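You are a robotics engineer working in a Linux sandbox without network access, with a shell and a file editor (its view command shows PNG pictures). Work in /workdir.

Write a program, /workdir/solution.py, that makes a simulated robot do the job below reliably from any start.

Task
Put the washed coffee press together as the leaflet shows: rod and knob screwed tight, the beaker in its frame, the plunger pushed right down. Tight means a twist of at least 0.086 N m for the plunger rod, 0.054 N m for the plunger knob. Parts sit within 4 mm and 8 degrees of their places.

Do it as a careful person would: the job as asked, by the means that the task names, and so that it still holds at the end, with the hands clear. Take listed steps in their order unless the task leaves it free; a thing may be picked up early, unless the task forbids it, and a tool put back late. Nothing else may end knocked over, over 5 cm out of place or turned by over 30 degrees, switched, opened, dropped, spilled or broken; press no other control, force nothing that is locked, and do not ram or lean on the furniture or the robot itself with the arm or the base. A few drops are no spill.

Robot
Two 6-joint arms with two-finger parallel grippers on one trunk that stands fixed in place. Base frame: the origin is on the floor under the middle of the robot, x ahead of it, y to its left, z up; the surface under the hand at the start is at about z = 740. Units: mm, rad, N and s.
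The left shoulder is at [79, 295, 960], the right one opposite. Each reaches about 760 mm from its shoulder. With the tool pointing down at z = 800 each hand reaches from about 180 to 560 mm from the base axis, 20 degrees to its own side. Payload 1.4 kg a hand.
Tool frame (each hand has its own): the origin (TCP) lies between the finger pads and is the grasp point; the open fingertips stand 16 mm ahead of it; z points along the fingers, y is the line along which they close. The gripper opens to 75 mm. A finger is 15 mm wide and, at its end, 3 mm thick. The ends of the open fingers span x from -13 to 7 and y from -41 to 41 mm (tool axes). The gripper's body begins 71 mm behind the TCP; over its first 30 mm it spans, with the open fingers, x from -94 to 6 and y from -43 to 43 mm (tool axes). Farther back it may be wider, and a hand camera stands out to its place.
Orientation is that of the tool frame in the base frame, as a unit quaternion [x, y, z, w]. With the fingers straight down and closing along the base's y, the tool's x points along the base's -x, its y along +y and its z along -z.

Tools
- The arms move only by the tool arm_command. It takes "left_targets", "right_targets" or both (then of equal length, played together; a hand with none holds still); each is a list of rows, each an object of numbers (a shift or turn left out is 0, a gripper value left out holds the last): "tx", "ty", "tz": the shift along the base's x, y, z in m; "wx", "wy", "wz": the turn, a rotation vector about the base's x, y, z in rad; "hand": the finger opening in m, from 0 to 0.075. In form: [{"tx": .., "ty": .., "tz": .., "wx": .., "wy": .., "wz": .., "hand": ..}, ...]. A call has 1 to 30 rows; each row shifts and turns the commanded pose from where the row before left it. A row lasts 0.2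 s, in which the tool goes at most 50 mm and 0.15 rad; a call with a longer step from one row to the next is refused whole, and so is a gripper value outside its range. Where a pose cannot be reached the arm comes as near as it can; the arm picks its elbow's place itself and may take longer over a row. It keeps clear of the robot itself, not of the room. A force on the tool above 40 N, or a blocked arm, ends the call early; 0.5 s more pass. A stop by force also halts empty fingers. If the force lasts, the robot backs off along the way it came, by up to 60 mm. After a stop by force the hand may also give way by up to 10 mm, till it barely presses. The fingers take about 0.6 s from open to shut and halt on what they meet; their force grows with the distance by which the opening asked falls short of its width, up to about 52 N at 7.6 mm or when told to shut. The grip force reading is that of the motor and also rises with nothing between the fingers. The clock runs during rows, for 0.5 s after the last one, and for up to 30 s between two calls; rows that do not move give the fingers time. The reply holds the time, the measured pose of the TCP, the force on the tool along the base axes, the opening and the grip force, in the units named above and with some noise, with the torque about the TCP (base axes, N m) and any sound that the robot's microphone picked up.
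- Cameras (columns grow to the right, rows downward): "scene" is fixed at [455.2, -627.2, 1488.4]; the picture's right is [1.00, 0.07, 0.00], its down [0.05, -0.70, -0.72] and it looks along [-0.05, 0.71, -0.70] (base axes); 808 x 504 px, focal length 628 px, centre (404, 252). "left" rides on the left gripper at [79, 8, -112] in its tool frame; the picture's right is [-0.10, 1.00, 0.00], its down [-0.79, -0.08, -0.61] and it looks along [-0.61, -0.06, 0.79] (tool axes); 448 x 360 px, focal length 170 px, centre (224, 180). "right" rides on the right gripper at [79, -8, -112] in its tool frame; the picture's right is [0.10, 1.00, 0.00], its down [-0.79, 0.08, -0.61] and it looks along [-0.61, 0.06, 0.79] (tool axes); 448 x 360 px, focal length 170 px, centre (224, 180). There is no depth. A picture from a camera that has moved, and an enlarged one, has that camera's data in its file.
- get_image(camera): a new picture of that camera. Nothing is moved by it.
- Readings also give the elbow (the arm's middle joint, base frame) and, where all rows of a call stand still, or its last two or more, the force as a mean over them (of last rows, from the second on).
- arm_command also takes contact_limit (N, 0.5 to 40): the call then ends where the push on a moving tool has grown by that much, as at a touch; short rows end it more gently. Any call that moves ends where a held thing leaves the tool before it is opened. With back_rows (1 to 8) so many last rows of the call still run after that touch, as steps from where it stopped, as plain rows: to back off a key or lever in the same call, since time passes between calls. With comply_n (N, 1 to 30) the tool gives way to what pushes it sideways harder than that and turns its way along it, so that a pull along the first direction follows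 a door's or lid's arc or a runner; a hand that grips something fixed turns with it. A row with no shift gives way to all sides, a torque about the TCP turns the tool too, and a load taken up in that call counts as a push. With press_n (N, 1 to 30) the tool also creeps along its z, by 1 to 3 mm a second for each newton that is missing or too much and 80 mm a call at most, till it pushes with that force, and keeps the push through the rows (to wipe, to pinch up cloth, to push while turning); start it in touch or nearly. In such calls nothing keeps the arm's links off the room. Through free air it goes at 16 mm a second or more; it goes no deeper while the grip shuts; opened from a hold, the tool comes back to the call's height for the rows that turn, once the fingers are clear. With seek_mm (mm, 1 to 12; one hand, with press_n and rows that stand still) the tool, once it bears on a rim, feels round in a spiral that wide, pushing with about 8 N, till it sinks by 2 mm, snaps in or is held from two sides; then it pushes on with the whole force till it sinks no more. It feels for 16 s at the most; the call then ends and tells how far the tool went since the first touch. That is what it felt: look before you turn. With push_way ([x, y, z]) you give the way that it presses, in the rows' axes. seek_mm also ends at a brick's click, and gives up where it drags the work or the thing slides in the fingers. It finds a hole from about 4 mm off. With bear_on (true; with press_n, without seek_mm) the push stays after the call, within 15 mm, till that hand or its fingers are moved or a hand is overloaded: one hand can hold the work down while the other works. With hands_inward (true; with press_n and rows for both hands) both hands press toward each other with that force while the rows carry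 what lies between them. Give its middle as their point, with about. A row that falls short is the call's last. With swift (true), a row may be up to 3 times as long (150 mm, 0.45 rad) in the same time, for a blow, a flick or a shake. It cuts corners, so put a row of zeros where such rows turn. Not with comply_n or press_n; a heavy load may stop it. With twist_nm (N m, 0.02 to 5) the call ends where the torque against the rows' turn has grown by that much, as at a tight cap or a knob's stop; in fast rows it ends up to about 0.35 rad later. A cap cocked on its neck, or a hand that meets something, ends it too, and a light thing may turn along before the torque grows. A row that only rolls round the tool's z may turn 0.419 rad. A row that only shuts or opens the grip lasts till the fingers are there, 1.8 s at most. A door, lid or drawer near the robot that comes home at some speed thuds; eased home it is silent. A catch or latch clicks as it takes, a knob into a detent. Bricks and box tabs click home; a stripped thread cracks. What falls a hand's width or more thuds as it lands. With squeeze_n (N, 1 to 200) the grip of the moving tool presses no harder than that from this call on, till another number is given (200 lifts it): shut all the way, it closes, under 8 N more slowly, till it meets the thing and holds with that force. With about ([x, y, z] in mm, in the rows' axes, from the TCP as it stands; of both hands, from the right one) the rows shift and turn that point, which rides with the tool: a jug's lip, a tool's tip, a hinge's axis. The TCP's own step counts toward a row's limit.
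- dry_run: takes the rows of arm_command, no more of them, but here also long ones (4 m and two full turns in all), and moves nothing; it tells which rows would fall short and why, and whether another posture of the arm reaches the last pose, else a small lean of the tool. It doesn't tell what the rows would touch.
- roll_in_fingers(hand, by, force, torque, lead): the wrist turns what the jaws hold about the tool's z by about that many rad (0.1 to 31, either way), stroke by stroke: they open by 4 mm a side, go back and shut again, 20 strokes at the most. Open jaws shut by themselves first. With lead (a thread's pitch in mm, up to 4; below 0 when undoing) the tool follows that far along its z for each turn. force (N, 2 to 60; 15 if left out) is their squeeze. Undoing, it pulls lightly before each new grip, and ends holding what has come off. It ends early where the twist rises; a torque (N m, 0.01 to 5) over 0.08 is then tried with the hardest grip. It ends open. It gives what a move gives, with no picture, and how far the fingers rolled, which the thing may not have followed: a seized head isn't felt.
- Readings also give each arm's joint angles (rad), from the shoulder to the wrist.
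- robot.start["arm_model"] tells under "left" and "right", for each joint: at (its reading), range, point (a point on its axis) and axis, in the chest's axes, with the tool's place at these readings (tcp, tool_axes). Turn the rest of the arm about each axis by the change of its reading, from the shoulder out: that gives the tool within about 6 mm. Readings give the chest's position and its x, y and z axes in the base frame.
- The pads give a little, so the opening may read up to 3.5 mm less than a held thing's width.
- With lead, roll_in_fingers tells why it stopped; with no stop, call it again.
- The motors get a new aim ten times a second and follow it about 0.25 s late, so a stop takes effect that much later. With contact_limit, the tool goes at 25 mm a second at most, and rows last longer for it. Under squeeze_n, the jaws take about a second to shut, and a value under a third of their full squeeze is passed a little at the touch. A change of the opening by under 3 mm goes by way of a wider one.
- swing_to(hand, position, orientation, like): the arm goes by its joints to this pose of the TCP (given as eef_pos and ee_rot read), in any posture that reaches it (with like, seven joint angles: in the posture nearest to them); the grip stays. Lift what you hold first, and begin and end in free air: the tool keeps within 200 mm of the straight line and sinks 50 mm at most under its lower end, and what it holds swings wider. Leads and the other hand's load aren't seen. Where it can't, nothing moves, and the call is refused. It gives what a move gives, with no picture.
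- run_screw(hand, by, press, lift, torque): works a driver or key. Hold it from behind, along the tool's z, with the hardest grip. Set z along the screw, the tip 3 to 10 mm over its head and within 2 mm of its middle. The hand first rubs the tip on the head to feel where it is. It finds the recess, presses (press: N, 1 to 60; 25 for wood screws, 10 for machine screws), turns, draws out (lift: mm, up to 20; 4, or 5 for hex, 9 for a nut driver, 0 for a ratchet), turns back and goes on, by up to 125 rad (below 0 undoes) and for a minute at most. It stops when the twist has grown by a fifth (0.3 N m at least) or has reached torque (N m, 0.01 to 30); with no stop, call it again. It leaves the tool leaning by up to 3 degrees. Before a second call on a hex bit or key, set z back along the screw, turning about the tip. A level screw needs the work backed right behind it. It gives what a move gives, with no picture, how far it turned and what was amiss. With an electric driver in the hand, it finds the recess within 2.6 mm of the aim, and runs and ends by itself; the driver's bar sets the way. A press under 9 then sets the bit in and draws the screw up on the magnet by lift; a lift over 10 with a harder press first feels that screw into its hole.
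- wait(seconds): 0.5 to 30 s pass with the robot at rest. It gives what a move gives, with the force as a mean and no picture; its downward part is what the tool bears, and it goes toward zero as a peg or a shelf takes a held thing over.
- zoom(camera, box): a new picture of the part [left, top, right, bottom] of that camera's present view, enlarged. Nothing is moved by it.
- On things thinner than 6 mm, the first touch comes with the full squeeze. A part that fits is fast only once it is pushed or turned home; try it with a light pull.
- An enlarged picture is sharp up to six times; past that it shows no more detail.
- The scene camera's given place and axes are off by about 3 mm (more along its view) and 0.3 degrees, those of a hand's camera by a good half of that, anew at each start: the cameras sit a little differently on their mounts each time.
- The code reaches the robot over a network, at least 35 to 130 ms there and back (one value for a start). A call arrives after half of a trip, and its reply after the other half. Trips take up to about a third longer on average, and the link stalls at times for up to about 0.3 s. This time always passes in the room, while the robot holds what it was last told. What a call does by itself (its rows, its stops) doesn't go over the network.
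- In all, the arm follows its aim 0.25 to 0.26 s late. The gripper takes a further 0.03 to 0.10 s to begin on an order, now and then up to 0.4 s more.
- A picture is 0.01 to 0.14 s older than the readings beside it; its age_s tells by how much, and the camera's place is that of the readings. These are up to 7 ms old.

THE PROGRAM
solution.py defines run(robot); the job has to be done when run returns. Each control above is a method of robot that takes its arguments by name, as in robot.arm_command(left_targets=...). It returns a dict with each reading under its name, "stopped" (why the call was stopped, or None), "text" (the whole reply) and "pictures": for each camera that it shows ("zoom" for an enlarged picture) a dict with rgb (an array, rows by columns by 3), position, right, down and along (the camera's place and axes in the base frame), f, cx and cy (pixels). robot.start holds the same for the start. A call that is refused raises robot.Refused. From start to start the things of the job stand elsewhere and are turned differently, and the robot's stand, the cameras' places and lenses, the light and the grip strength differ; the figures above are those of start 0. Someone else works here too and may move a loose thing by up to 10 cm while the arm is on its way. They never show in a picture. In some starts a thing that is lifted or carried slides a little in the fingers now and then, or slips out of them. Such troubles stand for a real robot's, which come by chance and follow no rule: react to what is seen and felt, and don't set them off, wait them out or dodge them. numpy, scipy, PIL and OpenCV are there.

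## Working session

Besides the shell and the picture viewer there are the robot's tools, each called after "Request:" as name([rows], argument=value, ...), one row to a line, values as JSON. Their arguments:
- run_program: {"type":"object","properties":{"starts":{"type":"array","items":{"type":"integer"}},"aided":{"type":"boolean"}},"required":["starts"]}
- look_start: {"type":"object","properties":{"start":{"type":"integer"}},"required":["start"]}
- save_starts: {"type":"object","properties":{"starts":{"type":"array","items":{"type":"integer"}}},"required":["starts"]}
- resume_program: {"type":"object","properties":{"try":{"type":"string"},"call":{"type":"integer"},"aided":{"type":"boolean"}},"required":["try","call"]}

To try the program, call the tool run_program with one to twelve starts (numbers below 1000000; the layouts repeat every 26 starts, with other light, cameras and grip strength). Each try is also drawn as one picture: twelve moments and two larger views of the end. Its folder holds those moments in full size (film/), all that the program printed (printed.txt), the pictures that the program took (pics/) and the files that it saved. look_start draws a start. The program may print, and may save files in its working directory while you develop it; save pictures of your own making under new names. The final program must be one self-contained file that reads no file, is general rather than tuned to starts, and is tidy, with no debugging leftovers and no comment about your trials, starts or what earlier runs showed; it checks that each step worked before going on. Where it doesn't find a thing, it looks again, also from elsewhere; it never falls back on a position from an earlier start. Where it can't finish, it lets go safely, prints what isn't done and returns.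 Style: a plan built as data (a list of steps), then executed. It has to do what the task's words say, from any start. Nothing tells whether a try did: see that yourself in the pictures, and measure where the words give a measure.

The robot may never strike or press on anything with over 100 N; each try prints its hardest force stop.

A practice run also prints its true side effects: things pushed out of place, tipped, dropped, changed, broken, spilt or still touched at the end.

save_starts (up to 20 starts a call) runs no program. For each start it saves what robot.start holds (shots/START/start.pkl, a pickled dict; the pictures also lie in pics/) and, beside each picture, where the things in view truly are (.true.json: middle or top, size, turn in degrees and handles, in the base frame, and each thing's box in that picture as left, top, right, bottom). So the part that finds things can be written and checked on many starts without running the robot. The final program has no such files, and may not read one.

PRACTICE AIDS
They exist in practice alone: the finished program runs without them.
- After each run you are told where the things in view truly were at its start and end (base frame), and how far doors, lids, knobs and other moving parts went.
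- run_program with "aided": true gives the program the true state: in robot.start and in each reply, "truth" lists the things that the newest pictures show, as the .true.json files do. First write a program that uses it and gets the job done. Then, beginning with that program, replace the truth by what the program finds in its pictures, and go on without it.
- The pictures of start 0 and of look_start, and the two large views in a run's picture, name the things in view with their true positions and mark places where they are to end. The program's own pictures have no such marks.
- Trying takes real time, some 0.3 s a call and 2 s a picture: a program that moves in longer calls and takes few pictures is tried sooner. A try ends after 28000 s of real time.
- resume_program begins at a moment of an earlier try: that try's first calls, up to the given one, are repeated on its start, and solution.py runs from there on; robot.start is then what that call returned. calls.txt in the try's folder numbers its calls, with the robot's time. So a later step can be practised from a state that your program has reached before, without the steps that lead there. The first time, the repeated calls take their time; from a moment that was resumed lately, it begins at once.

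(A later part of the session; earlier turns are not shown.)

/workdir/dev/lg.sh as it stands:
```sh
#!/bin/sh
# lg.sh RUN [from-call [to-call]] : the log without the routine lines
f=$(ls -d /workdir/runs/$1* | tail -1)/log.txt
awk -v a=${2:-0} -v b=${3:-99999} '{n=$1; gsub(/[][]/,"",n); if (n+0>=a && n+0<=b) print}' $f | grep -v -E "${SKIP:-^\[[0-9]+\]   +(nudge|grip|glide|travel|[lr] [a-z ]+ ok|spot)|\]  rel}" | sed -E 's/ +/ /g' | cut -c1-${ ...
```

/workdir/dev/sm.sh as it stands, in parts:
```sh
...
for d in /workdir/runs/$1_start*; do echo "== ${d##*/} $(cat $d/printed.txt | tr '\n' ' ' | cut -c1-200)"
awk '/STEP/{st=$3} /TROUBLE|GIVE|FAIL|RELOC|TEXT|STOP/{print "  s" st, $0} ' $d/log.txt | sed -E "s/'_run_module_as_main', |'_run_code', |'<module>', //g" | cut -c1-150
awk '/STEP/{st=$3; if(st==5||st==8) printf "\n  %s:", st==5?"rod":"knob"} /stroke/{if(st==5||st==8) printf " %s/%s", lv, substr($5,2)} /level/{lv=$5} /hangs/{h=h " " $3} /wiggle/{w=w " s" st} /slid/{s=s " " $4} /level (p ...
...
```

Request:
run_program(starts=[156,157,158,160,161,162,163,164,165,166])

```text
start 156: the program ran to its end; ended at 422 s after 173 calls; force stops 0; side effects: none; picture: runs/047_start156/film.png
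truly, at the start (base frame, mm): cross plate middle [410.0, -49.0, 749.0], turned -40.0 degrees; mesh disc middle [283.0, 26.0, 759.0], turned -48.0 degrees; spring plate middle [354.0, 90.0, 760.0], turned -48.0 degrees; press lid middle [450.0, -193.0, 759.0], turned 143.0 degrees; glass beaker middle [654.0, 22.0, 799.0], turned 171.0 degrees; press frame middle [494.0, 72.0, 793.0], turned 39.0 degrees; plunger rod middle [413.0, 143.0, 822.0], turned -138.0 degrees; plunger knob middle [494.0, -112.0, 752.0], turned 78.0 degrees; leaflet middle [550.0, 326.0, 873.0], turned -49.0 degrees; drying board middle [343.0, 80.0, 749.0], turned -48.0 degrees; pizza box lid flap middle [182.0, 292.0, 741.0], turned to 0.0 degrees (shut 90.0, open 0.0); pizza box left lid wing middle [181.0, 447.0, 741.0], turned to 0.0 degrees (shut 90.0, open 0.0); pizza box lid middle [101.0, 372.0, 741.0], turned to 0.0 degrees (shut 90.0, open 0.0)
truly, at the end (base frame, mm): cross plate middle [378.0, -39.0, 749.0], turned -41.0 degrees; mesh disc middle [377.0, -39.0, 743.0], turned -71.0 degrees; spring plate middle [366.0, 13.0, 748.0], turned -48.0 degrees; press lid middle [450.0, -193.0, 759.0], turned 143.0 degrees; glass beaker middle [654.0, 22.0, 799.0], turned 171.0 degrees; press frame middle [494.0, 72.0, 793.0], turned 39.0 degrees; plunger rod middle [413.0, 143.0, 822.0], turned -138.0 degrees; plunger knob middle [494.0, -112.0, 752.0], turned 78.0 degrees; drying board middle [343.0, 80.0, 749.0], turned -48.0 degrees; pizza box lid flap middle [182.0, 292.0, 741.0], turned to 0.0 degrees (shut 90.0, open 0.0); leaflet middle [550.0, 326.0, 873.0], turned -49.0 degrees; pizza box left lid wing middle [181.0, 447.0, 741.0], turned to 0.0 degrees (shut 90.0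, open 0.0); pizza box lid middle [101.0, 372.0, 741.0], turned to 0.0 degrees (shut 90.0, open 0.0); pizza box left back ear middle [101.0, 539.0, 741.0], turned to 0.0 degrees (shut 90.0, open 0.0)
truly, parts that move: pizza box lid flap turns from 90 (shut) to 0 (open) degrees: 0 at the start, 0 to 0 on the way, 0 at the end; pizza box left lid wing turns from 90 (shut) to 0 (open) degrees: 0 at the start, 0 to 0 on the way, 0 at the end; pizza box lid turns from 90 (shut) to 0 (open) degrees: 0 at the start, 0 to 0 on the way, 0 at the end; pizza box left back ear turns from 90 (shut) to 0 (open) degrees: 0 at the start, 0 to 0 on the way, 0 at the end

start 157: the program ran to its end; ended at 2595 s after 1112 calls; force stops 0; side effects: none; picture: runs/047_start157/film.png
truly, at the start (base frame, mm): cross plate middle [303.0, 5.0, 749.0], turned 61.0 degrees; mesh disc middle [422.0, 92.0, 759.0], turned -83.0 degrees; spring plate middle [516.0, 103.0, 760.0], turned -83.0 degrees; press lid middle [408.0, -59.0, 759.0], turned -107.0 degrees; glass beaker middle [474.0, -204.0, 799.0], turned 8.0 degrees; press frame middle [516.0, -47.0, 793.0], turned 87.0 degrees; plunger rod middle [596.0, 112.0, 822.0], turned -173.0 degrees; plunger knob middle [331.0, -159.0, 752.0], turned -51.0 degrees; drying board middle [501.0, 101.0, 749.0], turned -83.0 degrees; tea towel middle [436.0, -407.0, 757.0]
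truly, at the end (base frame, mm): cross plate middle [358.0, 0.0, 749.0], turned 49.0 degrees; mesh disc middle [412.0, 44.0, 750.0], turned -98.0 degrees; spring plate middle [357.0, 0.0, 744.0], turned -151.0 degrees; press lid middle [408.0, -59.0, 759.0], turned -107.0 degrees; glass beaker middle [474.0, -204.0, 799.0], turned 8.0 degrees; press frame middle [516.0, -47.0, 793.0], turned 87.0 degrees; plunger rod middle [596.0, 112.0, 822.0], turned -173.0 degrees; plunger knob middle [331.0, -159.0, 752.0], turned -51.0 degrees; tea towel middle [436.0, -407.0, 757.0]; pizza box lid flap middle [485.0, 377.0, 741.0], turned to 0.0 degrees (shut 90.0, open 0.0); pizza box right lid wing middle [376.0, 487.0, 741.0], turned to 0.0 degrees (shut 90.0, open 0.0); pizza box lid middle [485.0, 491.0, 741.0], turned to 0.0 degrees (shut 90.0, open 0.0); drying board middle [502.0, 101.0, 749.0], turned -83.0 degrees; pizza box right back ear middle [368.0, 610.0, 741.0], turned to 0.0 degrees (shut 90.0, open 0.0)
truly, parts that move: pizza box lid flap turns from 90 (shut) to 0 (open) degrees: 0 at the start, 0 to 0 on the way, 0 at the end; pizza box right lid wing turns from 90 (shut) to 0 (open) degrees: 0 at the start, 0 to 0 on the way, 0 at the end; pizza box lid turns from 90 (shut) to 0 (open) degrees: 0 at the start, 0 to 0 on the way, 0 at the end; pizza box right back ear turns from 90 (shut) to 0 (open) degrees: 0 at the start, 0 to 0 on the way, 0 at the end; pizza box left lid wing turns from 90 (shut) to 0 (open) degrees: 0 at the start, 0 to 0 on the way, 0 at the end; pizza box back wall turns from 90 (shut) to 0 (open) degrees: -0 at the start, -0 to -0 on the way, -0 at the end
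[1111] step 3 the spring plate is not where it was

start 158: the program ran to its end; ended at 471 s after 208 calls; force stops 0; side effects: none; picture: runs/047_start158/film.png
truly, at the start (base frame, mm): cross plate middle [309.0, -169.0, 749.0], turned 162.0 degrees; mesh disc middle [347.0, -23.0, 759.0], turned -76.0 degrees; spring plate middle [439.0, 0.0, 760.0], turned -76.0 degrees; press lid middle [329.0, -351.0, 759.0], turned -73.0 degrees; glass beaker middle [460.0, -315.0, 799.0], turned 28.0 degrees; press frame middle [508.0, -183.0, 793.0], turned 178.0 degrees; plunger rod middle [517.0, 19.0, 822.0], turned -166.0 degrees; plunger knob middle [384.0, -118.0, 752.0], turned -70.0 degrees; drying board middle [425.0, -4.0, 749.0], turned -76.0 degrees; pizza box lid flap middle [435.0, 227.0, 741.0], turned to 0.0 degrees (shut 90.0, open 0.0); pizza box right lid wing middle [326.0, 337.0, 741.0], turned to 0.0 degrees (shut 90.0, open 0.0); tea towel middle [386.0, -557.0, 757.0]; pizza box lid middle [435.0, 341.0, 741.0], turned to 0.0 degrees (shut 90.0, open 0.0)
truly, at the end (base frame, mm): cross plate middle [313.0, -133.0, 749.0], turned 150.0 degrees; mesh disc middle [313.0, -133.0, 743.0], turned -127.0 degrees; spring plate middle [312.0, -133.0, 745.0], turned -83.0 degrees; press lid middle [329.0, -351.0, 759.0], turned -73.0 degrees; glass beaker middle [460.0, -315.0, 799.0], turned 28.0 degrees; press frame middle [508.0, -183.0, 793.0], turned 178.0 degrees; plunger rod middle [517.0, 19.0, 822.0], turned -166.0 degrees; plunger knob middle [384.0, -118.0, 752.0], turned -70.0 degrees; drying board middle [425.0, -4.0, 749.0], turned -76.0 degrees; pizza box lid flap middle [435.0, 227.0, 741.0], turned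 to 0.0 degrees (shut 90.0, open 0.0); pizza box right lid wing middle [326.0, 337.0, 741.0], turned to 0.0 degrees (shut 90.0, open 0.0); pizza box lid middle [435.0, 341.0, 741.0], turned to 0.0 degrees (shut 90.0, open 0.0); leaflet middle [738.0, -155.0, 873.0], turned -83.0 degrees; pizza box left lid wing middle [544.0, 337.0, 741.0], turned to 0.0 degrees (shut 90.0, open 0.0); tea towel middle [386.0, -557.0, 757.0]
truly, parts that move: pizza box lid flap turns from 90 (shut) to 0 (open) degrees: 0 at the start, 0 to 0 on the way, 0 at the end; pizza box right lid wing turns from 90 (shut) to 0 (open) degrees: 0 at the start, 0 to 0 on the way, 0 at the end; pizza box lid turns from 90 (shut) to 0 (open) degrees: 0 at the start, 0 to 0 on the way, 0 at the end; pizza box left lid wing turns from 90 (shut) to 0 (open) degrees: 0 at the start, 0 to 0 on the way, 0 at the end; pizza box right back ear turns from 90 (shut) to 0 (open) degrees: 0 at the start, 0 to 0 on the way, 0 at the end; pizza box back wall turns from 90 (shut) to 0 (open) degrees: -0 at the start, -0 to -0 on the way, -0 at the end; pizza box right side turns from 90 (shut) to 0 (open) degrees: 0 at the start, 0 to 0 on the way, 0 at the end

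start 160: the program ran to its end; ended at 827 s after 393 calls; force stops 1, the hardest at 40 N; side effects: none; picture: runs/047_start160/film.png
truly, at the start (base frame, mm): cross plate middle [367.0, -20.0, 749.0], turned -124.0 degrees; mesh disc middle [320.0, 136.0, 759.0], turned -90.0 degrees; spring plate middle [415.0, 135.0, 760.0], turned -90.0 degrees; press lid middle [350.0, -143.0, 759.0], turned -55.0 degrees; glass beaker middle [491.0, -142.0, 799.0], turned 106.0 degrees; press frame middle [513.0, 12.0, 793.0], turned 31.0 degrees; plunger rod middle [495.0, 134.0, 822.0], turned 180.0 degrees; plunger knob middle [397.0, -231.0, 752.0], turned -162.0 degrees; drying board middle [400.0, 135.0, 749.0], turned -90.0 degrees; tea towel middle [386.0, -407.0, 757.0]; pizza box lid flap middle [435.0, 377.0, 741.0], turned to 0.0 degrees (shut 90.0, open 0.0); pizza box right lid wing middle [326.0, 487.0, 741.0], turned to 0.0 degrees (shut 90.0, open 0.0)
truly, at the end (base frame, mm): cross plate middle [361.0, -21.0, 749.0], turned -124.0 degrees; mesh disc middle [361.0, -21.0, 743.0], turned -173.0 degrees; spring plate middle [361.0, -20.0, 745.0], turned -57.0 degrees; press lid middle [350.0, -143.0, 759.0], turned -55.0 degrees; glass beaker middle [491.0, -142.0, 799.0], turned 106.0 degrees; press frame middle [513.0, 12.0, 793.0], turned 31.0 degrees; plunger rod middle [520.0, 147.0, 822.0], turned -178.0 degrees; plunger knob middle [397.0, -231.0, 752.0], turned -162.0 degrees; drying board middle [425.0, 146.0, 749.0], turned -89.0 degrees; tea towel middle [386.0, -407.0, 757.0]; leaflet middle [740.0, 47.0, 873.0], turned -79.0 degrees; pizza box lid flap middle [435.0, 377.0, 741.0], turned to 0.0 degrees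 (shut 90.0, open 0.0)
truly, parts that move: pizza box lid flap turns from 90 (shut) to 0 (open) degrees: 0 at the start, 0 to 0 on the way, 0 at the end; pizza box right lid wing turns from 90 (shut) to 0 (open) degrees: 0 at the start, 0 to 0 on the way, 0 at the end; pizza box lid turns from 90 (shut) to 0 (open) degrees: 0 at the start, 0 to 0 on the way, 0 at the end; pizza box left lid wing turns from 90 (shut) to 0 (open) degrees: 0 at the start, 0 to 0 on the way, 0 at the end; pizza box back wall turns from 90 (shut) to 0 (open) degrees: -0 at the start, -0 to -0 on the way, -0 at the end; pizza box right back ear turns from 90 (shut) to 0 (open) degrees: 0 at the start, 0 to 0 on the way, 0 at the end

start 161: the program ran to its end; ended at 752 s after 336 calls; force stops 1, the hardest at 40 N; side effects: none; picture: runs/047_start161/film.png
truly, at the start (base frame, mm): cross plate middle [378.0, -125.0, 749.0], turned -112.0 degrees; mesh disc middle [351.0, 108.0, 759.0], turned -97.0 degrees; spring plate middle [445.0, 96.0, 760.0], turned -97.0 degrees; press lid middle [550.0, -265.0, 759.0], turned -90.0 degrees; glass beaker middle [425.0, -286.0, 799.0], turned -107.0 degrees; press frame middle [501.0, -120.0, 793.0], turned -109.0 degrees; plunger rod middle [525.0, 85.0, 822.0], turned 173.0 degrees; plunger knob middle [282.0, -234.0, 752.0], turned -18.0 degrees; tea towel middle [386.0, -507.0, 757.0]; drying board middle [431.0, 97.0, 749.0], turned -97.0 degrees; pizza box lid flap middle [435.0, 277.0, 741.0], turned to 0.0 degrees (shut 90.0, open 0.0); pizza box right lid wing middle [326.0, 387.0, 741.0], turned to 0.0 degrees (shut 90.0, open 0.0)
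truly, at the end (base frame, mm): cross plate middle [304.0, -36.0, 749.0], turned -109.0 degrees; mesh disc middle [304.0, -36.0, 743.0], turned -119.0 degrees; spring plate middle [304.0, -37.0, 745.0], turned -102.0 degrees; press lid middle [550.0, -265.0, 759.0], turned -90.0 degrees; glass beaker middle [425.0, -286.0, 799.0], turned -107.0 degrees; press frame middle [501.0, -120.0, 793.0], turned -109.0 degrees; plunger rod middle [518.0, 90.0, 822.0], turned 168.0 degrees; plunger knob middle [282.0, -234.0, 752.0], turned -18.0 degrees; drying board middle [424.0, 108.0, 749.0], turned -101.0 degrees; pizza box lid flap middle [435.0, 277.0, 741.0], turned to 0.0 degrees (shut 90.0, open 0.0); pizza box right lid wing middle [326.0, 387.0, 741.0], turned to 0.0 degrees (shut 90.0, open 0.0); pizza box lid middle [435.0, 391.0, 741.0], turned to 0.0 degrees (shut 90.0, open 0.0)
truly, parts that move: pizza box lid flap turns from 90 (shut) to 0 (open) degrees: 0 at the start, 0 to 0 on the way, 0 at the end; pizza box right lid wing turns from 90 (shut) to 0 (open) degrees: 0 at the start, 0 to 0 on the way, 0 at the end; pizza box lid turns from 90 (shut) to 0 (open) degrees: 0 at the start, 0 to 0 on the way, 0 at the end; pizza box left lid wing turns from 90 (shut) to 0 (open) degrees: 0 at the start, 0 to 0 on the way, 0 at the end; pizza box right back ear turns from 90 (shut) to 0 (open) degrees: 0 at the start, 0 to 0 on the way, 0 at the end; pizza box back wall turns from 90 (shut) to 0 (open) degrees: -0 at the start, -0 to -0 on the way, -0 at the end; pizza box right side turns from 90 (shut) to 0 (open) degrees: 0 at the start, 0 to 0 on the way, 0 at the end; pizza box left back ear turns from 90 (shut) to 0 (open) degrees: 0 at the start, 0 to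 0 on the way, 0 at the end

start 162: the program ran to its end; ended at 415 s after 206 calls; force stops 0; side effects: none; picture: runs/047_start162/film.png
truly, at the start (base frame, mm): cross plate middle [387.0, -87.0, 749.0], turned -26.0 degrees; mesh disc middle [342.0, 64.0, 759.0], turned -84.0 degrees; spring plate middle [436.0, 73.0, 760.0], turned -84.0 degrees; press lid middle [346.0, -229.0, 759.0], turned 143.0 degrees; glass beaker middle [492.0, -310.0, 799.0], turned 55.0 degrees; press frame middle [485.0, -119.0, 793.0], turned -88.0 degrees; plunger rod middle [516.0, 81.0, 822.0], turned -174.0 degrees; plunger knob middle [344.0, -322.0, 752.0], turned 110.0 degrees; drying board middle [421.0, 72.0, 749.0], turned -84.0 degrees; pizza box lid flap middle [435.0, 227.0, 741.0], turned to 0.0 degrees (shut 90.0, open 0.0); pizza box right lid wing middle [326.0, 337.0, 741.0], turned to 0.0 degrees (shut 90.0, open 0.0); pizza box lid middle [435.0, 341.0, 741.0], turned to 0.0 degrees (shut 90.0, open 0.0)
truly, at the end (base frame, mm): cross plate middle [306.0, -64.0, 749.0], turned -40.0 degrees; mesh disc middle [305.0, -64.0, 743.0], turned -102.0 degrees; spring plate middle [305.0, -65.0, 745.0], turned -95.0 degrees; press lid middle [346.0, -229.0, 759.0], turned 143.0 degrees; glass beaker middle [492.0, -310.0, 799.0], turned 55.0 degrees; press frame middle [485.0, -119.0, 793.0], turned -88.0 degrees; plunger rod middle [516.0, 81.0, 822.0], turned -174.0 degrees; plunger knob middle [344.0, -322.0, 752.0], turned 110.0 degrees; drying board middle [421.0, 72.0, 749.0], turned -84.0 degrees; pizza box lid flap middle [435.0, 227.0, 741.0], turned to 0.0 degrees (shut 90.0, open 0.0); pizza box right lid wing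 middle [326.0, 337.0, 741.0], turned to 0.0 degrees (shut 90.0, open 0.0); pizza box lid middle [435.0, 341.0, 741.0], turned to 0.0 degrees (shut 90.0, open 0.0); pizza box right back ear middle [317.0, 460.0, 741.0], turned to 0.0 degrees (shut 90.0, open 0.0); leaflet middle [745.0, -46.0, 873.0], turned -106.0 degrees; pizza box left lid wing middle [544.0, 337.0, 741.0], turned to 0.0 degrees (shut 90.0, open 0.0)
truly, parts that move: pizza box lid flap turns from 90 (shut) to 0 (open) degrees: 0 at the start, 0 to 0 on the way, 0 at the end; pizza box right lid wing turns from 90 (shut) to 0 (open) degrees: 0 at the start, 0 to 0 on the way, 0 at the end; pizza box lid turns from 90 (shut) to 0 (open) degrees: 0 at the start, 0 to 0 on the way, 0 at the end; pizza box left lid wing turns from 90 (shut) to 0 (open) degrees: 0 at the start, 0 to 0 on the way, 0 at the end; pizza box right back ear turns from 90 (shut) to 0 (open) degrees: 0 at the start, 0 to 0 on the way, 0 at the end; pizza box back wall turns from 90 (shut) to 0 (open) degrees: -0 at the start, -0 to -0 on the way, -0 at the end; pizza box right side turns from 90 (shut) to 0 (open) degrees: 0 at the start, 0 to 0 on the way, 0 at the end

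start 163: the program ran to its end; ended at 476 s after 224 calls; force stops 1, the hardest at 40 N; side effects: none; picture: runs/047_start163/film.png
truly, at the start (base frame, mm): cross plate middle [533.0, 59.0, 749.0], turned 79.0 degrees; mesh disc middle [411.0, 187.0, 759.0], turned -72.0 degrees; spring plate middle [501.0, 217.0, 760.0], turned -72.0 degrees; press lid middle [339.0, -18.0, 759.0], turned -12.0 degrees; glass beaker middle [486.0, -180.0, 799.0], turned -85.0 degrees; press frame middle [526.0, -37.0, 793.0], turned -173.0 degrees; plunger rod middle [576.0, 242.0, 822.0], turned -162.0 degrees; plunger knob middle [328.0, -106.0, 752.0], turned 116.0 degrees; drying board middle [486.0, 212.0, 749.0], turned -72.0 degrees; pizza box lid flap middle [485.0, 377.0, 741.0], turned to 0.0 degrees (shut 90.0, open 0.0); pizza box right lid wing middle [376.0, 487.0, 741.0], turned to 0.0 degrees (shut 90.0, open 0.0); tea towel middle [436.0, -407.0, 757.0]; pizza box lid middle [485.0, 491.0, 741.0], turned to 0.0 degrees (shut 90.0, open 0.0)
truly, at the end (base frame, mm): cross plate middle [347.0, 67.0, 749.0], turned 93.0 degrees; mesh disc middle [347.0, 66.0, 743.0], turned -57.0 degrees; spring plate middle [347.0, 67.0, 745.0], turned -41.0 degrees; press lid middle [339.0, -18.0, 759.0], turned -12.0 degrees; glass beaker middle [486.0, -180.0, 799.0], turned -85.0 degrees; press frame middle [526.0, -37.0, 793.0], turned -173.0 degrees; plunger rod middle [576.0, 242.0, 822.0], turned -162.0 degrees; plunger knob middle [328.0, -106.0, 752.0], turned 116.0 degrees; drying board middle [486.0, 212.0, 749.0], turned -72.0 degrees; pizza box lid flap middle [485.0, 377.0, 741.0], turned to 0.0 degrees (shut 90.0, open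 0.0); pizza box right lid wing middle [376.0, 487.0, 741.0], turned to 0.0 degrees (shut 90.0, open 0.0); tea towel middle [436.0, -407.0, 757.0]; leaflet middle [780.0, 20.0, 873.0], turned -85.0 degrees; pizza box lid middle [485.0, 491.0, 741.0], turned to 0.0 degrees (shut 90.0, open 0.0)
truly, parts that move: pizza box lid flap turns from 90 (shut) to 0 (open) degrees: 0 at the start, 0 to 0 on the way, 0 at the end; pizza box right lid wing turns from 90 (shut) to 0 (open) degrees: 0 at the start, 0 to 0 on the way, 0 at the end; pizza box lid turns from 90 (shut) to 0 (open) degrees: 0 at the start, 0 to 0 on the way, 0 at the end; pizza box right back ear turns from 90 (shut) to 0 (open) degrees: 0 at the start, 0 to 0 on the way, 0 at the end; pizza box left lid wing turns from 90 (shut) to 0 (open) degrees: 0 at the start, 0 to 0 on the way, 0 at the end; pizza box back wall turns from 90 (shut) to 0 (open) degrees: -0 at the start, -0 to -0 on the way, -0 at the end

start 164: the program ran to its end; ended at 736 s after 306 calls; force stops 0; side effects: none; picture: runs/047_start164/film.png
truly, at the start (base frame, mm): cross plate middle [437.0, 20.0, 749.0], turned -20.0 degrees; mesh disc middle [445.0, 174.0, 759.0], turned -72.0 degrees; spring plate middle [536.0, 202.0, 760.0], turned -72.0 degrees; press lid middle [593.0, 29.0, 759.0], turned 166.0 degrees; glass beaker middle [479.0, -200.0, 799.0], turned -26.0 degrees; press frame middle [600.0, -95.0, 793.0], turned 172.0 degrees; plunger rod middle [612.0, 227.0, 822.0], turned -162.0 degrees; plunger knob middle [494.0, -57.0, 752.0], turned 128.0 degrees; tea towel middle [486.0, -407.0, 757.0]; drying board middle [521.0, 198.0, 749.0], turned -72.0 degrees; pizza box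 lid flap middle [535.0, 377.0, 741.0], turned to 0.0 degrees (shut 90.0, open 0.0); pizza box right lid wing middle [426.0, 487.0, 741.0], turned to 0.0 degrees (shut 90.0, open 0.0)
truly, at the end (base frame, mm): cross plate middle [397.0, 0.0, 749.0], turned -17.0 degrees; mesh disc middle [397.0, 0.0, 743.0], turned -28.0 degrees; spring plate middle [436.0, 56.0, 742.0], turned -69.0 degrees; press lid middle [593.0, 29.0, 759.0], turned 166.0 degrees; glass beaker middle [479.0, -200.0, 799.0], turned -26.0 degrees; press frame middle [600.0, -95.0, 793.0], turned 172.0 degrees; plunger rod middle [612.0, 227.0, 822.0], turned -162.0 degrees; plunger knob middle [494.0, -57.0, 752.0], turned 128.0 degrees; drying board middle [521.0, 198.0, 749.0], turned -72.0 degrees; tea towel middle [486.0, -407.0, 757.0]; pizza box lid flap middle [535.0, 377.0, 741.0], turned to 0.0 degrees (shut 90.0, open 0.0); leaflet middle [852.0, 48.0, 873.0], turned -101.0 degrees; pizza box right lid wing middle [426.0, 487.0, 741.0], turned to 0.0 degrees (shut 90.0, open 0.0)
truly, parts that move: pizza box lid flap turns from 90 (shut) to 0 (open) degrees: 0 at the start, 0 to 0 on the way, 0 at the end; pizza box right lid wing turns from 90 (shut) to 0 (open) degrees: 0 at the start, 0 to 0 on the way, 0 at the end; pizza box lid turns from 90 (shut) to 0 (open) degrees: 0 at the start, 0 to 0 on the way, 0 at the end; pizza box right back ear turns from 90 (shut) to 0 (open) degrees: 0 at the start, 0 to 0 on the way, 0 at the end; pizza box left lid wing turns from 90 (shut) to 0 (open) degrees: 0 at the start, 0 to 0 on the way, 0 at the end; pizza box back wall turns from 90 (shut) to 0 (open) degrees: -0 at the start, -0 to -0 on the way, -0 at the end

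start 165: the program ran to its end; ended at 855 s after 322 calls; force stops 0; side effects: none; picture: runs/047_start165/film.png
truly, at the start (base frame, mm): cross plate middle [497.0, -71.0, 749.0], turned -103.0 degrees; mesh disc middle [356.0, 34.0, 759.0], turned -81.0 degrees; spring plate middle [450.0, 49.0, 760.0], turned -81.0 degrees; press lid middle [381.0, -90.0, 759.0], turned -64.0 degrees; glass beaker middle [309.0, -273.0, 799.0], turned -98.0 degrees; press frame middle [462.0, -249.0, 793.0], turned 116.0 degrees; plunger rod middle [529.0, 61.0, 822.0], turned -171.0 degrees; plunger knob middle [408.0, -371.0, 752.0], turned 105.0 degrees; drying board middle [435.0, 47.0, 749.0], turned -81.0 degrees; pizza box lid flap middle [435.0, 227.0, 741.0], turned to 0.0 degrees (shut 90.0, open 0.0); pizza box right lid wing middle [326.0, 337.0, 741.0], turned to 0.0 degrees (shut 90.0, open 0.0); pizza box lid middle [435.0, 341.0, 741.0], turned to 0.0 degrees (shut 90.0, open 0.0)
truly, at the end (base frame, mm): cross plate middle [304.0, -63.0, 749.0], turned -56.0 degrees; mesh disc middle [321.0, -48.0, 751.0], turned -91.0 degrees; spring plate middle [450.0, 49.0, 760.0], turned -81.0 degrees; press lid middle [381.0, -90.0, 759.0], turned -64.0 degrees; glass beaker middle [309.0, -273.0, 799.0], turned -98.0 degrees; press frame middle [462.0, -249.0, 793.0], turned 116.0 degrees; plunger rod middle [529.0, 61.0, 822.0], turned -171.0 degrees; plunger knob middle [408.0, -371.0, 752.0], turned 105.0 degrees; pizza box right lid wing middle [326.0, 337.0, 741.0], turned to 0.0 degrees (shut 90.0, open 0.0); pizza box lid middle [435.0, 341.0, 741.0], turned to 0.0 degrees (shut 90.0, open 0.0); pizza box lid flap middle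 [435.0, 227.0, 741.0], turned to 0.0 degrees (shut 90.0, open 0.0); pizza box right back ear middle [317.0, 460.0, 741.0], turned to 0.0 degrees (shut 90.0, open 0.0); pizza box back wall middle [435.0, 459.0, 741.0], turned to -0.0 degrees (shut 90.0, open 0.0); pizza box left lid wing middle [544.0, 337.0, 741.0], turned to 0.0 degrees (shut 90.0, open 0.0); tea towel middle [386.0, -557.0, 757.0]; drying board middle [435.0, 47.0, 749.0], turned -81.0 degrees
truly, parts that move: pizza box lid flap turns from 90 (shut) to 0 (open) degrees: 0 at the start, 0 to 0 on the way, 0 at the end; pizza box right lid wing turns from 90 (shut) to 0 (open) degrees: 0 at the start, 0 to 0 on the way, 0 at the end; pizza box lid turns from 90 (shut) to 0 (open) degrees: 0 at the start, 0 to 0 on the way, 0 at the end; pizza box left lid wing turns from 90 (shut) to 0 (open) degrees: 0 at the start, 0 to 0 on the way, 0 at the end; pizza box right back ear turns from 90 (shut) to 0 (open) degrees: 0 at the start, 0 to 0 on the way, 0 at the end; pizza box back wall turns from 90 (shut) to 0 (open) degrees: -0 at the start, -0 to -0 on the way, -0 at the end; pizza box right side turns from 90 (shut) to 0 (open) degrees: 0 at the start, 0 to 0 on the way, 0 at the end
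[321] step 2 no way to take the mesh disc

start 166: the program ran to its end; ended at 568 s after 256 calls; force stops 1, the hardest at 40 N; side effects: none; picture: runs/047_start166/film.png
truly, at the start (base frame, mm): cross plate middle [556.0, 246.0, 749.0], turned 25.0 degrees; mesh disc middle [425.0, 117.0, 759.0], turned -94.0 degrees; spring plate middle [520.0, 110.0, 760.0], turned -94.0 degrees; press lid middle [425.0, -80.0, 759.0], turned 85.0 degrees; glass beaker middle [538.0, -145.0, 799.0], turned -66.0 degrees; press frame middle [556.0, -24.0, 793.0], turned -19.0 degrees; plunger rod middle [599.0, 104.0, 822.0], turned 176.0 degrees; plunger knob middle [383.0, -177.0, 752.0], turned 96.0 degrees; tea towel middle [486.0, -407.0, 757.0]; drying board middle [505.0, 111.0, 749.0], turned -94.0 degrees; pizza box lid flap middle [535.0, 377.0, 741.0], turned to 0.0 degrees (shut 90.0, open 0.0); pizza box right lid wing middle [426.0, 487.0, 741.0], turned to 0.0 degrees (shut 90.0, open 0.0)
truly, at the end (base frame, mm): cross plate middle [389.0, -7.0, 749.0], turned -28.0 degrees; mesh disc middle [389.0, -7.0, 743.0], turned -88.0 degrees; spring plate middle [389.0, -7.0, 745.0], turned -80.0 degrees; press lid middle [425.0, -80.0, 759.0], turned 85.0 degrees; glass beaker middle [538.0, -145.0, 799.0], turned -66.0 degrees; press frame middle [556.0, -24.0, 793.0], turned -19.0 degrees; plunger rod middle [599.0, 104.0, 822.0], turned 176.0 degrees; plunger knob middle [383.0, -177.0, 752.0], turned 96.0 degrees; drying board middle [505.0, 111.0, 749.0], turned -94.0 degrees; tea towel middle [486.0, -407.0, 757.0]; pizza box lid flap middle [535.0, 377.0, 741.0], turned to 0.0 degrees (shut 90.0, open 0.0); leaflet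 middle [817.0, 119.0, 873.0], turned -86.0 degrees
truly, parts that move: pizza box lid flap turns from 90 (shut) to 0 (open) degrees: 0 at the start, 0 to 0 on the way, 0 at the end; pizza box right lid wing turns from 90 (shut) to 0 (open) degrees: 0 at the start, 0 to 0 on the way, 0 at the end; pizza box lid turns from 90 (shut) to 0 (open) degrees: 0 at the start, 0 to 0 on the way, 0 at the end; pizza box right back ear turns from 90 (shut) to 0 (open) degrees: 0 at the start, 0 to 0 on the way, 0 at the end; pizza box left lid wing turns from 90 (shut) to 0 (open) degrees: 0 at the start, 0 to 0 on the way, 0 at the end; pizza box back wall turns from 90 (shut) to 0 (open) degrees: -0 at the start, -0 to -0 on the way, -0 at the end
```

```bash
cd /workdir; for s in 156 164; do echo == $s; n=$(grep "INJECT drop spring" runs/047_start$s/log.txt | sed -E 's/\[([0-9]+)\].*/\1/'); SKIP='nudge|  [lr] (rod|lid|knob|frame|beaker)|spot . \[\]' W=150 dev/lg.sh 047_start$s $n | head -50; done
```

```text
== 156
[134] travel r [355.2 10.3 801.5] miss [ 1.9 1.6 0.7 0.2 -0.3 -0.3]
[134] INJECT drop spring plate [355.6 11.1 790.5]
[135] grip r 75 -> 74.9
[136] grip r 0 -> 0.1
[136] TROUBLE injected drop ['_run_module_as_main', '_run_code', '<module>', 'stack', 'insert', 'present', 'carry']
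[136] RECOVER
[138] grip l 75.0 -> 74.8
[140] grip r 18.1 -> 18.0
[141] glide r miss [-0.5 -0.1 0.4 0. -0. 0. ]
[144] travel l [ 310. 140. 1010.] miss [-2.8 0.1 -0.5 0.4 0.5 -0.1]
[145] l cross ok q0.63 n126 s1.4 sd5.4 [2.1 1.8 0. ]
[145] l spring ok q0.56 n309 s1.4 sd30.5 [ 5.1 -3.8 -7. ]
[145] spot l [('rod', 408, 140, 1.1), ('frame', 470, 53, 1.0), ('knob', 484, -117, 0.9), ('cross ', 368, -42, 0.8), ('lid', 439, -197, 0.8)]
[146] l cross NO - sd0.3 
[146] l spring NO - sd0.3 
[146] spot l [('rod', 408, 140, 2.1), ('frame', 470, 53, 1.8)]
[149] travel r [ 310. -140. 1010.] miss [-0.8 -0.2 0.3 0. -0. 0.1]
[150] r cross NO - sd2.5 
[150] r spring NO - sd4.1 
[150] spot r [('lid', 439, -198, 1.8), ('knob', 484, -118, 1.9)]
[151] r cross ok q0.59 n139 s0.7 sd0.8 [-0. -0. -0.]
[151] r spring NO q0.23 n308 s-1.0 sd3.6 
[151] spot r [('knob', 484, -118, 2.9), ('frame', 470, 53, 2.8), ('cross ', 361, 13, 0.9)]
[151] spot r [('spring', 358, 10, 0.9)]
[154] travel l [ 340. 200. 1010.] miss [-0.5 -2.2 -1. -0.1 0.3 -0.5]
[155] l cross NO q0.20 n106 s-1.0 sd2.7 
[155] l spring ok q0.55 n297 s1.0 sd2.6 [ 0. -0.1 -0. ]
[155] spot l [('frame', 470, 52, 3.8), ('rod', 408, 139, 3.0), ('knob', 484, -118, 3.7)]
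[156] l cross NO - sd0.9 
[156] l spring NO - sd0.2 
[159] travel r [ 340. -200. 1010.] miss [ 0. 1.4 -2.5 -0.2 0.1 0.4]
[160] r cross NO - sd2.6 
[160] r spring NO - sd2.6 
[160] spot r [('lid', 439, -198, 2.7)]
[161] r cross NO q0.23 n73 s-1.0 sd1.2 
[161] r spring ok q0.60 n313 s0.3 sd1.0 [-0. -0. 0.]
[161] spot r [('frame', 469, 52, 4.8), ('rod', 408, 139, 4.1), ('spring', 357, 10, 1.9), ('knob', 483, -119, 4.6), ('lid', 438, -198, 3.6)]
[164] travel l [ 480. 130. 1080.] miss [-1.8 -0.1 -0.4 0.1 0.1 -0. ]
[165] l cross NO - sd2.5 
[165] l spring NO - sd2.4 
[165] spot l [('knob', 483, -118, 5.4)]
[165] spot l [('beaker', 646, 13, 0.9)]
[166] l cross NO - sd1.0 
[166] l spring NO - sd0.5 
[166] spot l [('beaker', 646, 14, 1.7)]
[168] travel l [343.8 16.7 856.5] miss [ 0.5 -2.8 1.6 -0.5 -0.4 -0.5]
[169] l cross NO q0.22 n81 s-1.0 sd4.8 
[169] l spring NO q0.11 n307 s-1.0 sd4.8 
[169] level spring plate False 3.2 [360.4 12.1]
[172] travel r [344.3 2.3 856. ] miss [ 0.9 1.2 1.7 0.4 -0.4 0.1]
== 164
[277] travel l [424.6 66. 806. ] miss [ 0.9 2.2 -0.3 0.1 0.2 0.6]
[277] INJECT drop spring plate [428.2 64.2 796.3]
[278] grip l 75 -> 75.0
[279] grip l 0 -> 0.2
[279] TROUBLE injected drop ['_run_module_as_main', '_run_code', '<module>', 'stack', 'insert', 'present', 'carry']
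[279] RECOVER
[281] grip l 18.2 -> 18.0
[283] grip r 75.0 -> 74.9
[285] travel l [ 310. 140. 1010.] miss [-0.2 0.9 -2.9 0.3 0.4 -0. ]
[286] l cross ok q0.64 n140 s1.4 sd5.4 [0.5 1.6 0. ]
[286] l spring ok q0.54 n334 s2.0 sd30.5 [ 7.5 -1.2 -15.4]
[286] spot l [('cross ', 428, 66, 1.0), ('knob', 490, -47, 0.9), ('lid', 587, 42, 0.8)]
[287] l cross ok q0.59 n48 s2.9 sd0.8 [ 0.7 -1.8 -0. ]
[287] spot l [('lid', 587, 41, 1.7)]
[290] travel r [ 310. -140. 1010.] miss [-1.6 0.1 0.5 -0.2 0.2 -0. ]
[291] r cross NO - sd2.7 
[291] spot r [('beaker', 477, -190, 0.7)]
[292] r cross ok q0.40 n140 s3.2 sd1.0 [0.7 0.6 0. ]
[292] spot r [('knob', 490, -47, 1.7)]
[295] travel l [ 340. 200. 1010.] miss [-0.7 -0.6 -0.3 -0.1 -0. -0.1]
[296] l cross ok q0.37 n140 s2.2 sd2.5 [ 0.3 -0.2 -0. ]
[296] spot l [('lid', 587, 42, 2.6), ('knob', 490, -46, 2.6)]
[296] spot l [('frame', 618, -85, 0.8)]
[297] l cross NO - sd0.3 
[297] spot l [('rod', 602, 240, 0.9)]
[300] travel r [ 340. -200. 1010.] miss [ 1.3 0.6 0.7 0.3 -0.2 -0.2]
[301] r cross NO - sd2.7 
[301] spot r [('frame', 618, -86, 1.5), ('beaker', 478, -190, 1.6)]
[302] r cross ok q0.46 n140 s1.9 sd0.8 [ 0.1 0.1 -0. ]
[302] spot r [('rod', 602, 240, 2.0), ('frame', 618, -85, 2.3), ('lid', 587, 42, 3.3)]
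[302] spot r [('spring', 429, 64, 1.1)]
[305] travel l [411.4 67.6 855.2] miss [ 2.5 -0.7 1.7 -0.3 -0.3 -0.3]
[306] l cross NO q0.25 n55 s-1.0 sd4.7 
[306] l spring ok q0.60 n298 s0.7 sd4.7 [ 1.3 -0.4 -1.2]
[306] level spring plate True 2.0 [430.6 64.6]
[306] END 736.1 07:40:35
```

```bash
cd /workdir; for s in 157 158 160 161 162 163 165 166; do echo == $s; grep -E "INJECT|TROUBLE|STOP|STEP [23]|level" runs/047_start$s/log.txt | sed -E "s/'_run_module_as_main', |'_run_code', |'<module>', //g" | cut -c1-130 | head -22; done
```

```text
== 157
[44] STEP 2 lay the mesh disc on the cross plate t 122.4 07:25:14
[56] INJECT drop mesh disc [398.5  71.2 810.3]
[58] TROUBLE injected drop ['stack', 'insert', 'present', 'carry']
[103] TROUBLE the left arm fell short ['stack', 'insert', 'present', 'pick', 'grip', 'command']
[133] TROUBLE no way to take the mesh disc ['stack', 'insert', 'present', 'pick', 'choose_grasp']
[340] TROUBLE the mesh disc does not go onto the cross plate ['stack', 'insert']
[503] TROUBLE the mesh disc does not go onto the cross plate ['stack', 'insert']
[574] level mesh disc True 1.7 [351.6   0.3]
[574] STEP 3 lay the spring plate on the mesh disc t 1141.6 07:47:45
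[580] TROUBLE the spring plate is not where it was ['stack', 'insert', 'present', 'pick', 'relocate']
[666] TROUBLE could not find the cross plate ['recover', 'seek']
[672] TROUBLE the spring plate is not where it was ['stack', 'insert', 'present', 'pick', 'relocate']
[755] TROUBLE could not find the cross plate ['recover', 'seek']
[761] TROUBLE the spring plate is not where it was ['stack', 'insert', 'present', 'pick', 'relocate']
[844] TROUBLE could not find the cross plate ['recover', 'seek']
[850] TROUBLE the spring plate is not where it was ['stack', 'insert', 'present', 'pick', 'relocate']
[933] TROUBLE could not find the cross plate ['recover', 'seek']
[939] TROUBLE the spring plate is not where it was ['stack', 'insert', 'present', 'pick', 'relocate']
[1022] TROUBLE could not find the cross plate ['recover', 'seek']
[1028] TROUBLE the spring plate is not where it was ['stack', 'insert', 'present', 'pick', 'relocate']
[1111] TROUBLE could not find the cross plate ['recover', 'seek']
== 158
[59] STEP 2 lay the mesh disc on the cross plate t 168.7 07:28:35
[70] INJECT drop mesh disc [322.1 -88.7 799.3]
[72] TROUBLE injected drop ['stack', 'insert', 'present', 'carry']
[130] level mesh disc True 2.3 [ 308.7 -119.2]
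[130] STEP 3 lay the spring plate on the mesh disc t 312.9 07:32:13
[143] INJECT drop spring plate [405.1  -8.8 794.3]
[145] TROUBLE injected drop ['stack', 'insert', 'present', 'carry']
[208] level spring plate True 3.4 [ 305.1 -120.6]
== 160
[40] STEP 2 lay the mesh disc on the cross plate t 131.1 07:29:28
[53] INJECT drop mesh disc [325.6 108.3 815.8]
[55] TROUBLE injected drop ['stack', 'insert', 'present', 'carry']
[78] STOP stopped in row 1 (right hand): the held thing left the tool; the commanded pose is now the measured one
[79] TROUBLE the right arm stopped in row 1 (right hand): the held thing left the tool; the commanded pose is now the measured one
[142] TROUBLE could not take the mesh disc ['stack', 'insert', 'present', 'pick']
[189] STOP stopped in row 1 (right hand): the force on the tool passed its limit at 40 N (the readings are from after the stop); t
[190] TROUBLE the right arm stopped in row 1 (right hand): the force on the tool passed its limit at 40 N (the readings are from a
[247] TROUBLE the left arm fell short ['stack', 'insert', 'present', 'pick', 'grip', 'command']
[313] level mesh disc True 2.4 [361.1 -15.4]
[313] STEP 3 lay the spring plate on the mesh disc t 696.1 07:39:33
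[329] INJECT drop spring plate [401.3  82.8 801.7]
[331] TROUBLE injected drop ['stack', 'insert', 'present', 'carry']
[393] level spring plate True 3.2 [357.1 -14.4]
== 161
[103] STEP 2 lay the mesh disc on the cross plate t 293.0 07:31:25
[115] INJECT drop mesh disc [344.   87.2 815.1]
[117] TROUBLE injected drop ['stack', 'insert', 'present', 'carry']
[177] TROUBLE could not take the mesh disc ['stack', 'insert', 'present', 'pick']
[237] level mesh disc True 3.0 [310.3 -25.7]
[237] STEP 3 lay the spring plate on the mesh disc t 548.4 07:36:09
[250] INJECT drop spring plate [349.1  18.  810.4]
[252] TROUBLE injected drop ['stack', 'insert', 'present', 'carry']
[279] STOP stopped in row 3 (right hand): the force on the tool passed its limit at 40 N (the readings are from after the stop); t
[280] TROUBLE the right arm stopped in row 3 (right hand): the force on the tool passed its limit at 40 N (the readings are from a
[336] level spring plate True 3.3 [305.8 -29.4]
== 162
[46] STEP 2 lay the mesh disc on the cross plate t 127.4 07:27:16
[58] INJECT drop mesh disc [324.7  13.4 813.2]
[60] TROUBLE injected drop ['stack', 'insert', 'present', 'carry']
[122] level mesh disc True 2.3 [300.7 -66. ]
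[122] STEP 3 lay the spring plate on the mesh disc t 266.4 07:30:54
[136] INJECT drop spring plate [338.  -26.4 799.1]
[138] TROUBLE injected drop ['stack', 'insert', 'present', 'carry']
[206] level spring plate True 3.3 [297.6 -69.3]
== 163
[41] STEP 2 lay the mesh disc on the cross plate t 119.2 07:27:21
[52] INJECT drop mesh disc [375.3 122.4 799.3]
[54] TROUBLE injected drop ['stack', 'insert', 'present', 'carry']
[82] STOP stopped in row 4 (right hand): the force on the tool passed its limit at 40 N (the readings are from after the stop); th
[83] TROUBLE the right arm stopped in row 4 (right hand): the force on the tool passed its limit at 40 N (the readings are from af
[146] level mesh disc True 2.4 [348.1  65.4]
[146] STEP 3 lay the spring plate on the mesh disc t 337.9 07:32:53
[159] INJECT drop spring plate [403.1 121.6 799.7]
[161] TROUBLE injected drop ['stack', 'insert', 'present', 'carry']
[224] level spring plate True 3.4 [344.2  66.8]
== 165
[71] STEP 2 lay the mesh disc on the cross plate t 204.7 07:28:26
[86] INJECT drop mesh disc [314.7 -33.6 810.3]
[88] TROUBLE injected drop ['stack', 'insert', 'present', 'carry']
[118] TROUBLE no way to take the mesh disc ['stack', 'insert', 'present', 'pick', 'choose_grasp']
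[161] TROUBLE no way to take the mesh disc ['stack', 'insert', 'present', 'pick', 'choose_grasp']
[205] TROUBLE no way to take the mesh disc ['stack', 'insert', 'present', 'pick', 'choose_grasp']
[234] TROUBLE no way to take the mesh disc ['stack', 'insert', 'present', 'pick', 'choose_grasp']
[277] TROUBLE no way to take the mesh disc ['stack', 'insert', 'present', 'pick', 'choose_grasp']
== 166
[44] STEP 2 lay the mesh disc on the cross plate t 126.2 07:27:24
[57] INJECT drop mesh disc [410.5  40.3 788.6]
[59] TROUBLE injected drop ['stack', 'insert', 'present', 'carry']
[102] STOP stopped in row 3 (right hand): the force on the tool passed its limit at 40 N (the readings are from after the stop); t
[103] TROUBLE the right arm stopped in row 3 (right hand): the force on the tool passed its limit at 40 N (the readings are from a
[176] level mesh disc True 1.8 [397.5   0.5]
[176] STEP 3 lay the spring plate on the mesh disc t 414.9 07:34:52
[190] INJECT drop spring plate [421.2  20.8 789.7]
[192] TROUBLE injected drop ['stack', 'insert', 'present', 'carry']
[256] level spring plate True 3.2 [393.8  -1.8]
```

```bash
cd /workdir; S='nudge|  [lr] (rod|lid|knob|frame|beaker|cross)|spot'; SKIP="$S" W=130 dev/lg.sh 047_start163 70 83; echo; SKIP="$S" W=130 dev/lg.sh 047_start166 90 103; echo;  SKIP="$S" W=130 dev/lg.sh 047_start161 266 280; echo; SKIP="$S" W=130 dev/lg.sh 047_start160 178 190;  echo; SKIP="$S" W=130 dev/lg.sh 047_start165 88 118 | head -20; grep -n -A1 "^ *8[0-2][ :.]" runs/047_start163/calls.txt | cut -c1-400 | head
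```

```text
[70] travel l [ 340. 200. 1010.] miss [ 0.2 -0.3 1.1 0.1 -0.3 -0.1]
[71] l mesh d ok q0.83 n57 s0.5 sd0.7 [-0.1 0. -0. ]
[71] l spring NO - sd0.9 
[72] l mesh d NO - sd0.3 
[72] l spring ok q0.60 n334 s0.7 sd0.5 [ 0.2 0. -0. ]
[72] grasp mesh disc right tilt 0.40 [53. 58.3 68.1 30.9 -3.3 -7.9]
[76] travel r [375.9 125.5 818.6] miss [ 4.3 -0.3 3.3 0.6 -0.6 -0.5]
[77] grip r 75.0 -> 75.1
[78] r mesh d ok q0.72 n110 s1.8 sd5.9 [0.4 0.2 0.1]
[79] glide r miss [-0.2 -0.5 -0.1 0.1 0.1 -0.1]
[80] r mesh d ok q0.71 n110 s1.0 sd1.9 [-0. -0.1 0. ]
[81] glide r miss [-0.4 -0.1 -0.6 -0.3 0.2 0.1]
[82] STOP stopped in row 4 (right hand): the force on the tool passed its limit at 40 N (the readings are from after the stop); th
[83] TROUBLE the right arm stopped in row 4 (right hand): the force on the tool passed its limit at 40 N (the readings are from af
[83] RECOVER

[93] travel r [411.2 40.6 813.5] miss [-0.4 -1.4 1.3 -0. 0.1 -0.1]
[94] grip r 75.0 -> 74.9
[95] r mesh d ok q0.71 n106 s0.5 sd4.7 [-0.2 -0.1 -0. ]
[96] glide r miss [ 0.3 -0.3 -0.1 -0.1 0.2 -0.1]
[97] r mesh d ok q0.70 n105 s0.7 sd1.8 [-0. 0.1 -0. ]
[98] glide r miss [-2.3 -0.5 -2.4 -0.5 0.5 0.1]
[99] glide r miss [-0.8 0. -1.1 -0.1 0.2 0. ]
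[102] STOP stopped in row 3 (right hand): the force on the tool passed its limit at 40 N (the readings are from after the stop); t
[103] TROUBLE the right arm stopped in row 3 (right hand): the force on the tool passed its limit at 40 N (the readings are from a
[103] RECOVER

[268] travel l [ 340. 200. 1010.] miss [ 0.3 -1.5 -0.8 -0.2 -0.2 -0.1]
[269] l spring ok q0.62 n288 s0.7 sd0.6 [-0.1 -0. -0. ]
[270] l spring NO - sd0.2 
[270] grasp spring plate right tilt 0.26 [ 48. 45.2 93.9 26.6 -4.4 -16.6]
[273] travel r [348.6 20.7 812. ] miss [ 4.1 1.1 2.7 0.5 -0.6 0. ]
[274] grip r 75.0 -> 74.8
[275] r spring ok q0.56 n334 s1.1 sd1.6 [0.2 0.1 0. ]
[276] glide r miss [-0.1 -1. -2. -0.2 0.2 -0. ]
[277] r spring ok q0.58 n334 s0.5 sd1.5 [0. 0. 0.]
[278] glide r miss [-0. -0.4 0.4 -0. -0. 0. ]
[279] STOP stopped in row 3 (right hand): the force on the tool passed its limit at 40 N (the readings are from after the stop); t
[280] TROUBLE the right arm stopped in row 3 (right hand): the force on the tool passed its limit at 40 N (the readings are from a
[280] RECOVER

[179] travel r [377.5 91.7 820.5] miss [-2.3 3. 1.7 0.2 0.2 0.3]
[180] grip r 75.0 -> 74.9
[181] r mesh d ok q0.69 n110 s2.7 sd2.6 [ 3.3 -1.7 -0. ]
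[182] glide r miss [ 1.2 2.5 -0.6 0.2 -0. 0.1]
[183] r mesh d ok q0.68 n110 s2.1 sd1.6 [ 0.2 0.5 -0. ]
[184] glide r miss [-1.1 -0. -2. -0.4 0.4 0.1]
[185] glide r miss [-0.5 1.1 -0.6 -0. 0.1 0.1]
[187] glide r miss [ 3.1 4.8 0.2 0.9 -0.8 0.1]
[188] grip r 0 -> 1.0
[189] STOP stopped in row 1 (right hand): the force on the tool passed its limit at 40 N (the readings are from after the stop); t
[190] TROUBLE the right arm stopped in row 1 (right hand): the force on the tool passed its limit at 40 N (the readings are from a
[190] RECOVER

[88] grip l 0 -> 0.1
[88] TROUBLE injected drop ['_run_module_as_main', '_run_code', '<module>', 'stack', 'insert', 'present', 'carry']
[88] RECOVER
[90] grip l 18.1 -> 18.0
[91] glide l miss [ 0.8 -1.6 2.2 -0.4 -0.3 0.1]
[92] glide l miss [ 0.1 -0.4 2. -0.4 -0.3 -0. ]
[94] grip r 44.3 -> 44.0
[96] travel l [ 310. 140. 1010.] miss [ 0.5 -1.3 0.3 -0.2 0. -0.3]
[97] l mesh d NO q0.41 n107 s-1.0 sd30.5 
[97] l spring ok q0.62 n334 s1.2 sd5.3 [ 0.1 0.4 -0. ]
[98] l mesh d NO - sd0.3 
[98] l spring ok q0.57 n156 s1.1 sd0.2 [ 0.1 -0. -0. ]
[101] travel r [ 310. -140. 1010.] miss [-1.5 -3.1 0. -0.4 0.3 0.3]
[102] r mesh d NO - sd4.2 
[102] r spring NO - sd2.9 
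[103] r mesh d ok q0.68 n110 s1.6 sd3.7 [ 0.3 -0.4 -0.6]
[103] r spring ok q0.61 n334 s1.0 sd0.7 [0. 0.1 0. ]
[106] travel l [ 340. 200. 1010.] miss [-0.2 -0. 0.9 0.1 -0.2 -0.2]
[107] l mesh d ok q0.73 n90 s1.2 sd2.9 [0. 0.1 0.1]
[107] l spring ok q0.62 n334 s0.8 sd1.0 [ 0.2 -0.2 -0. ]
80:80 213.6 s zoom
81:81 215.5 s arm_command
82:82 216.8 s arm_command
83-83 217.6 s swing_to
```

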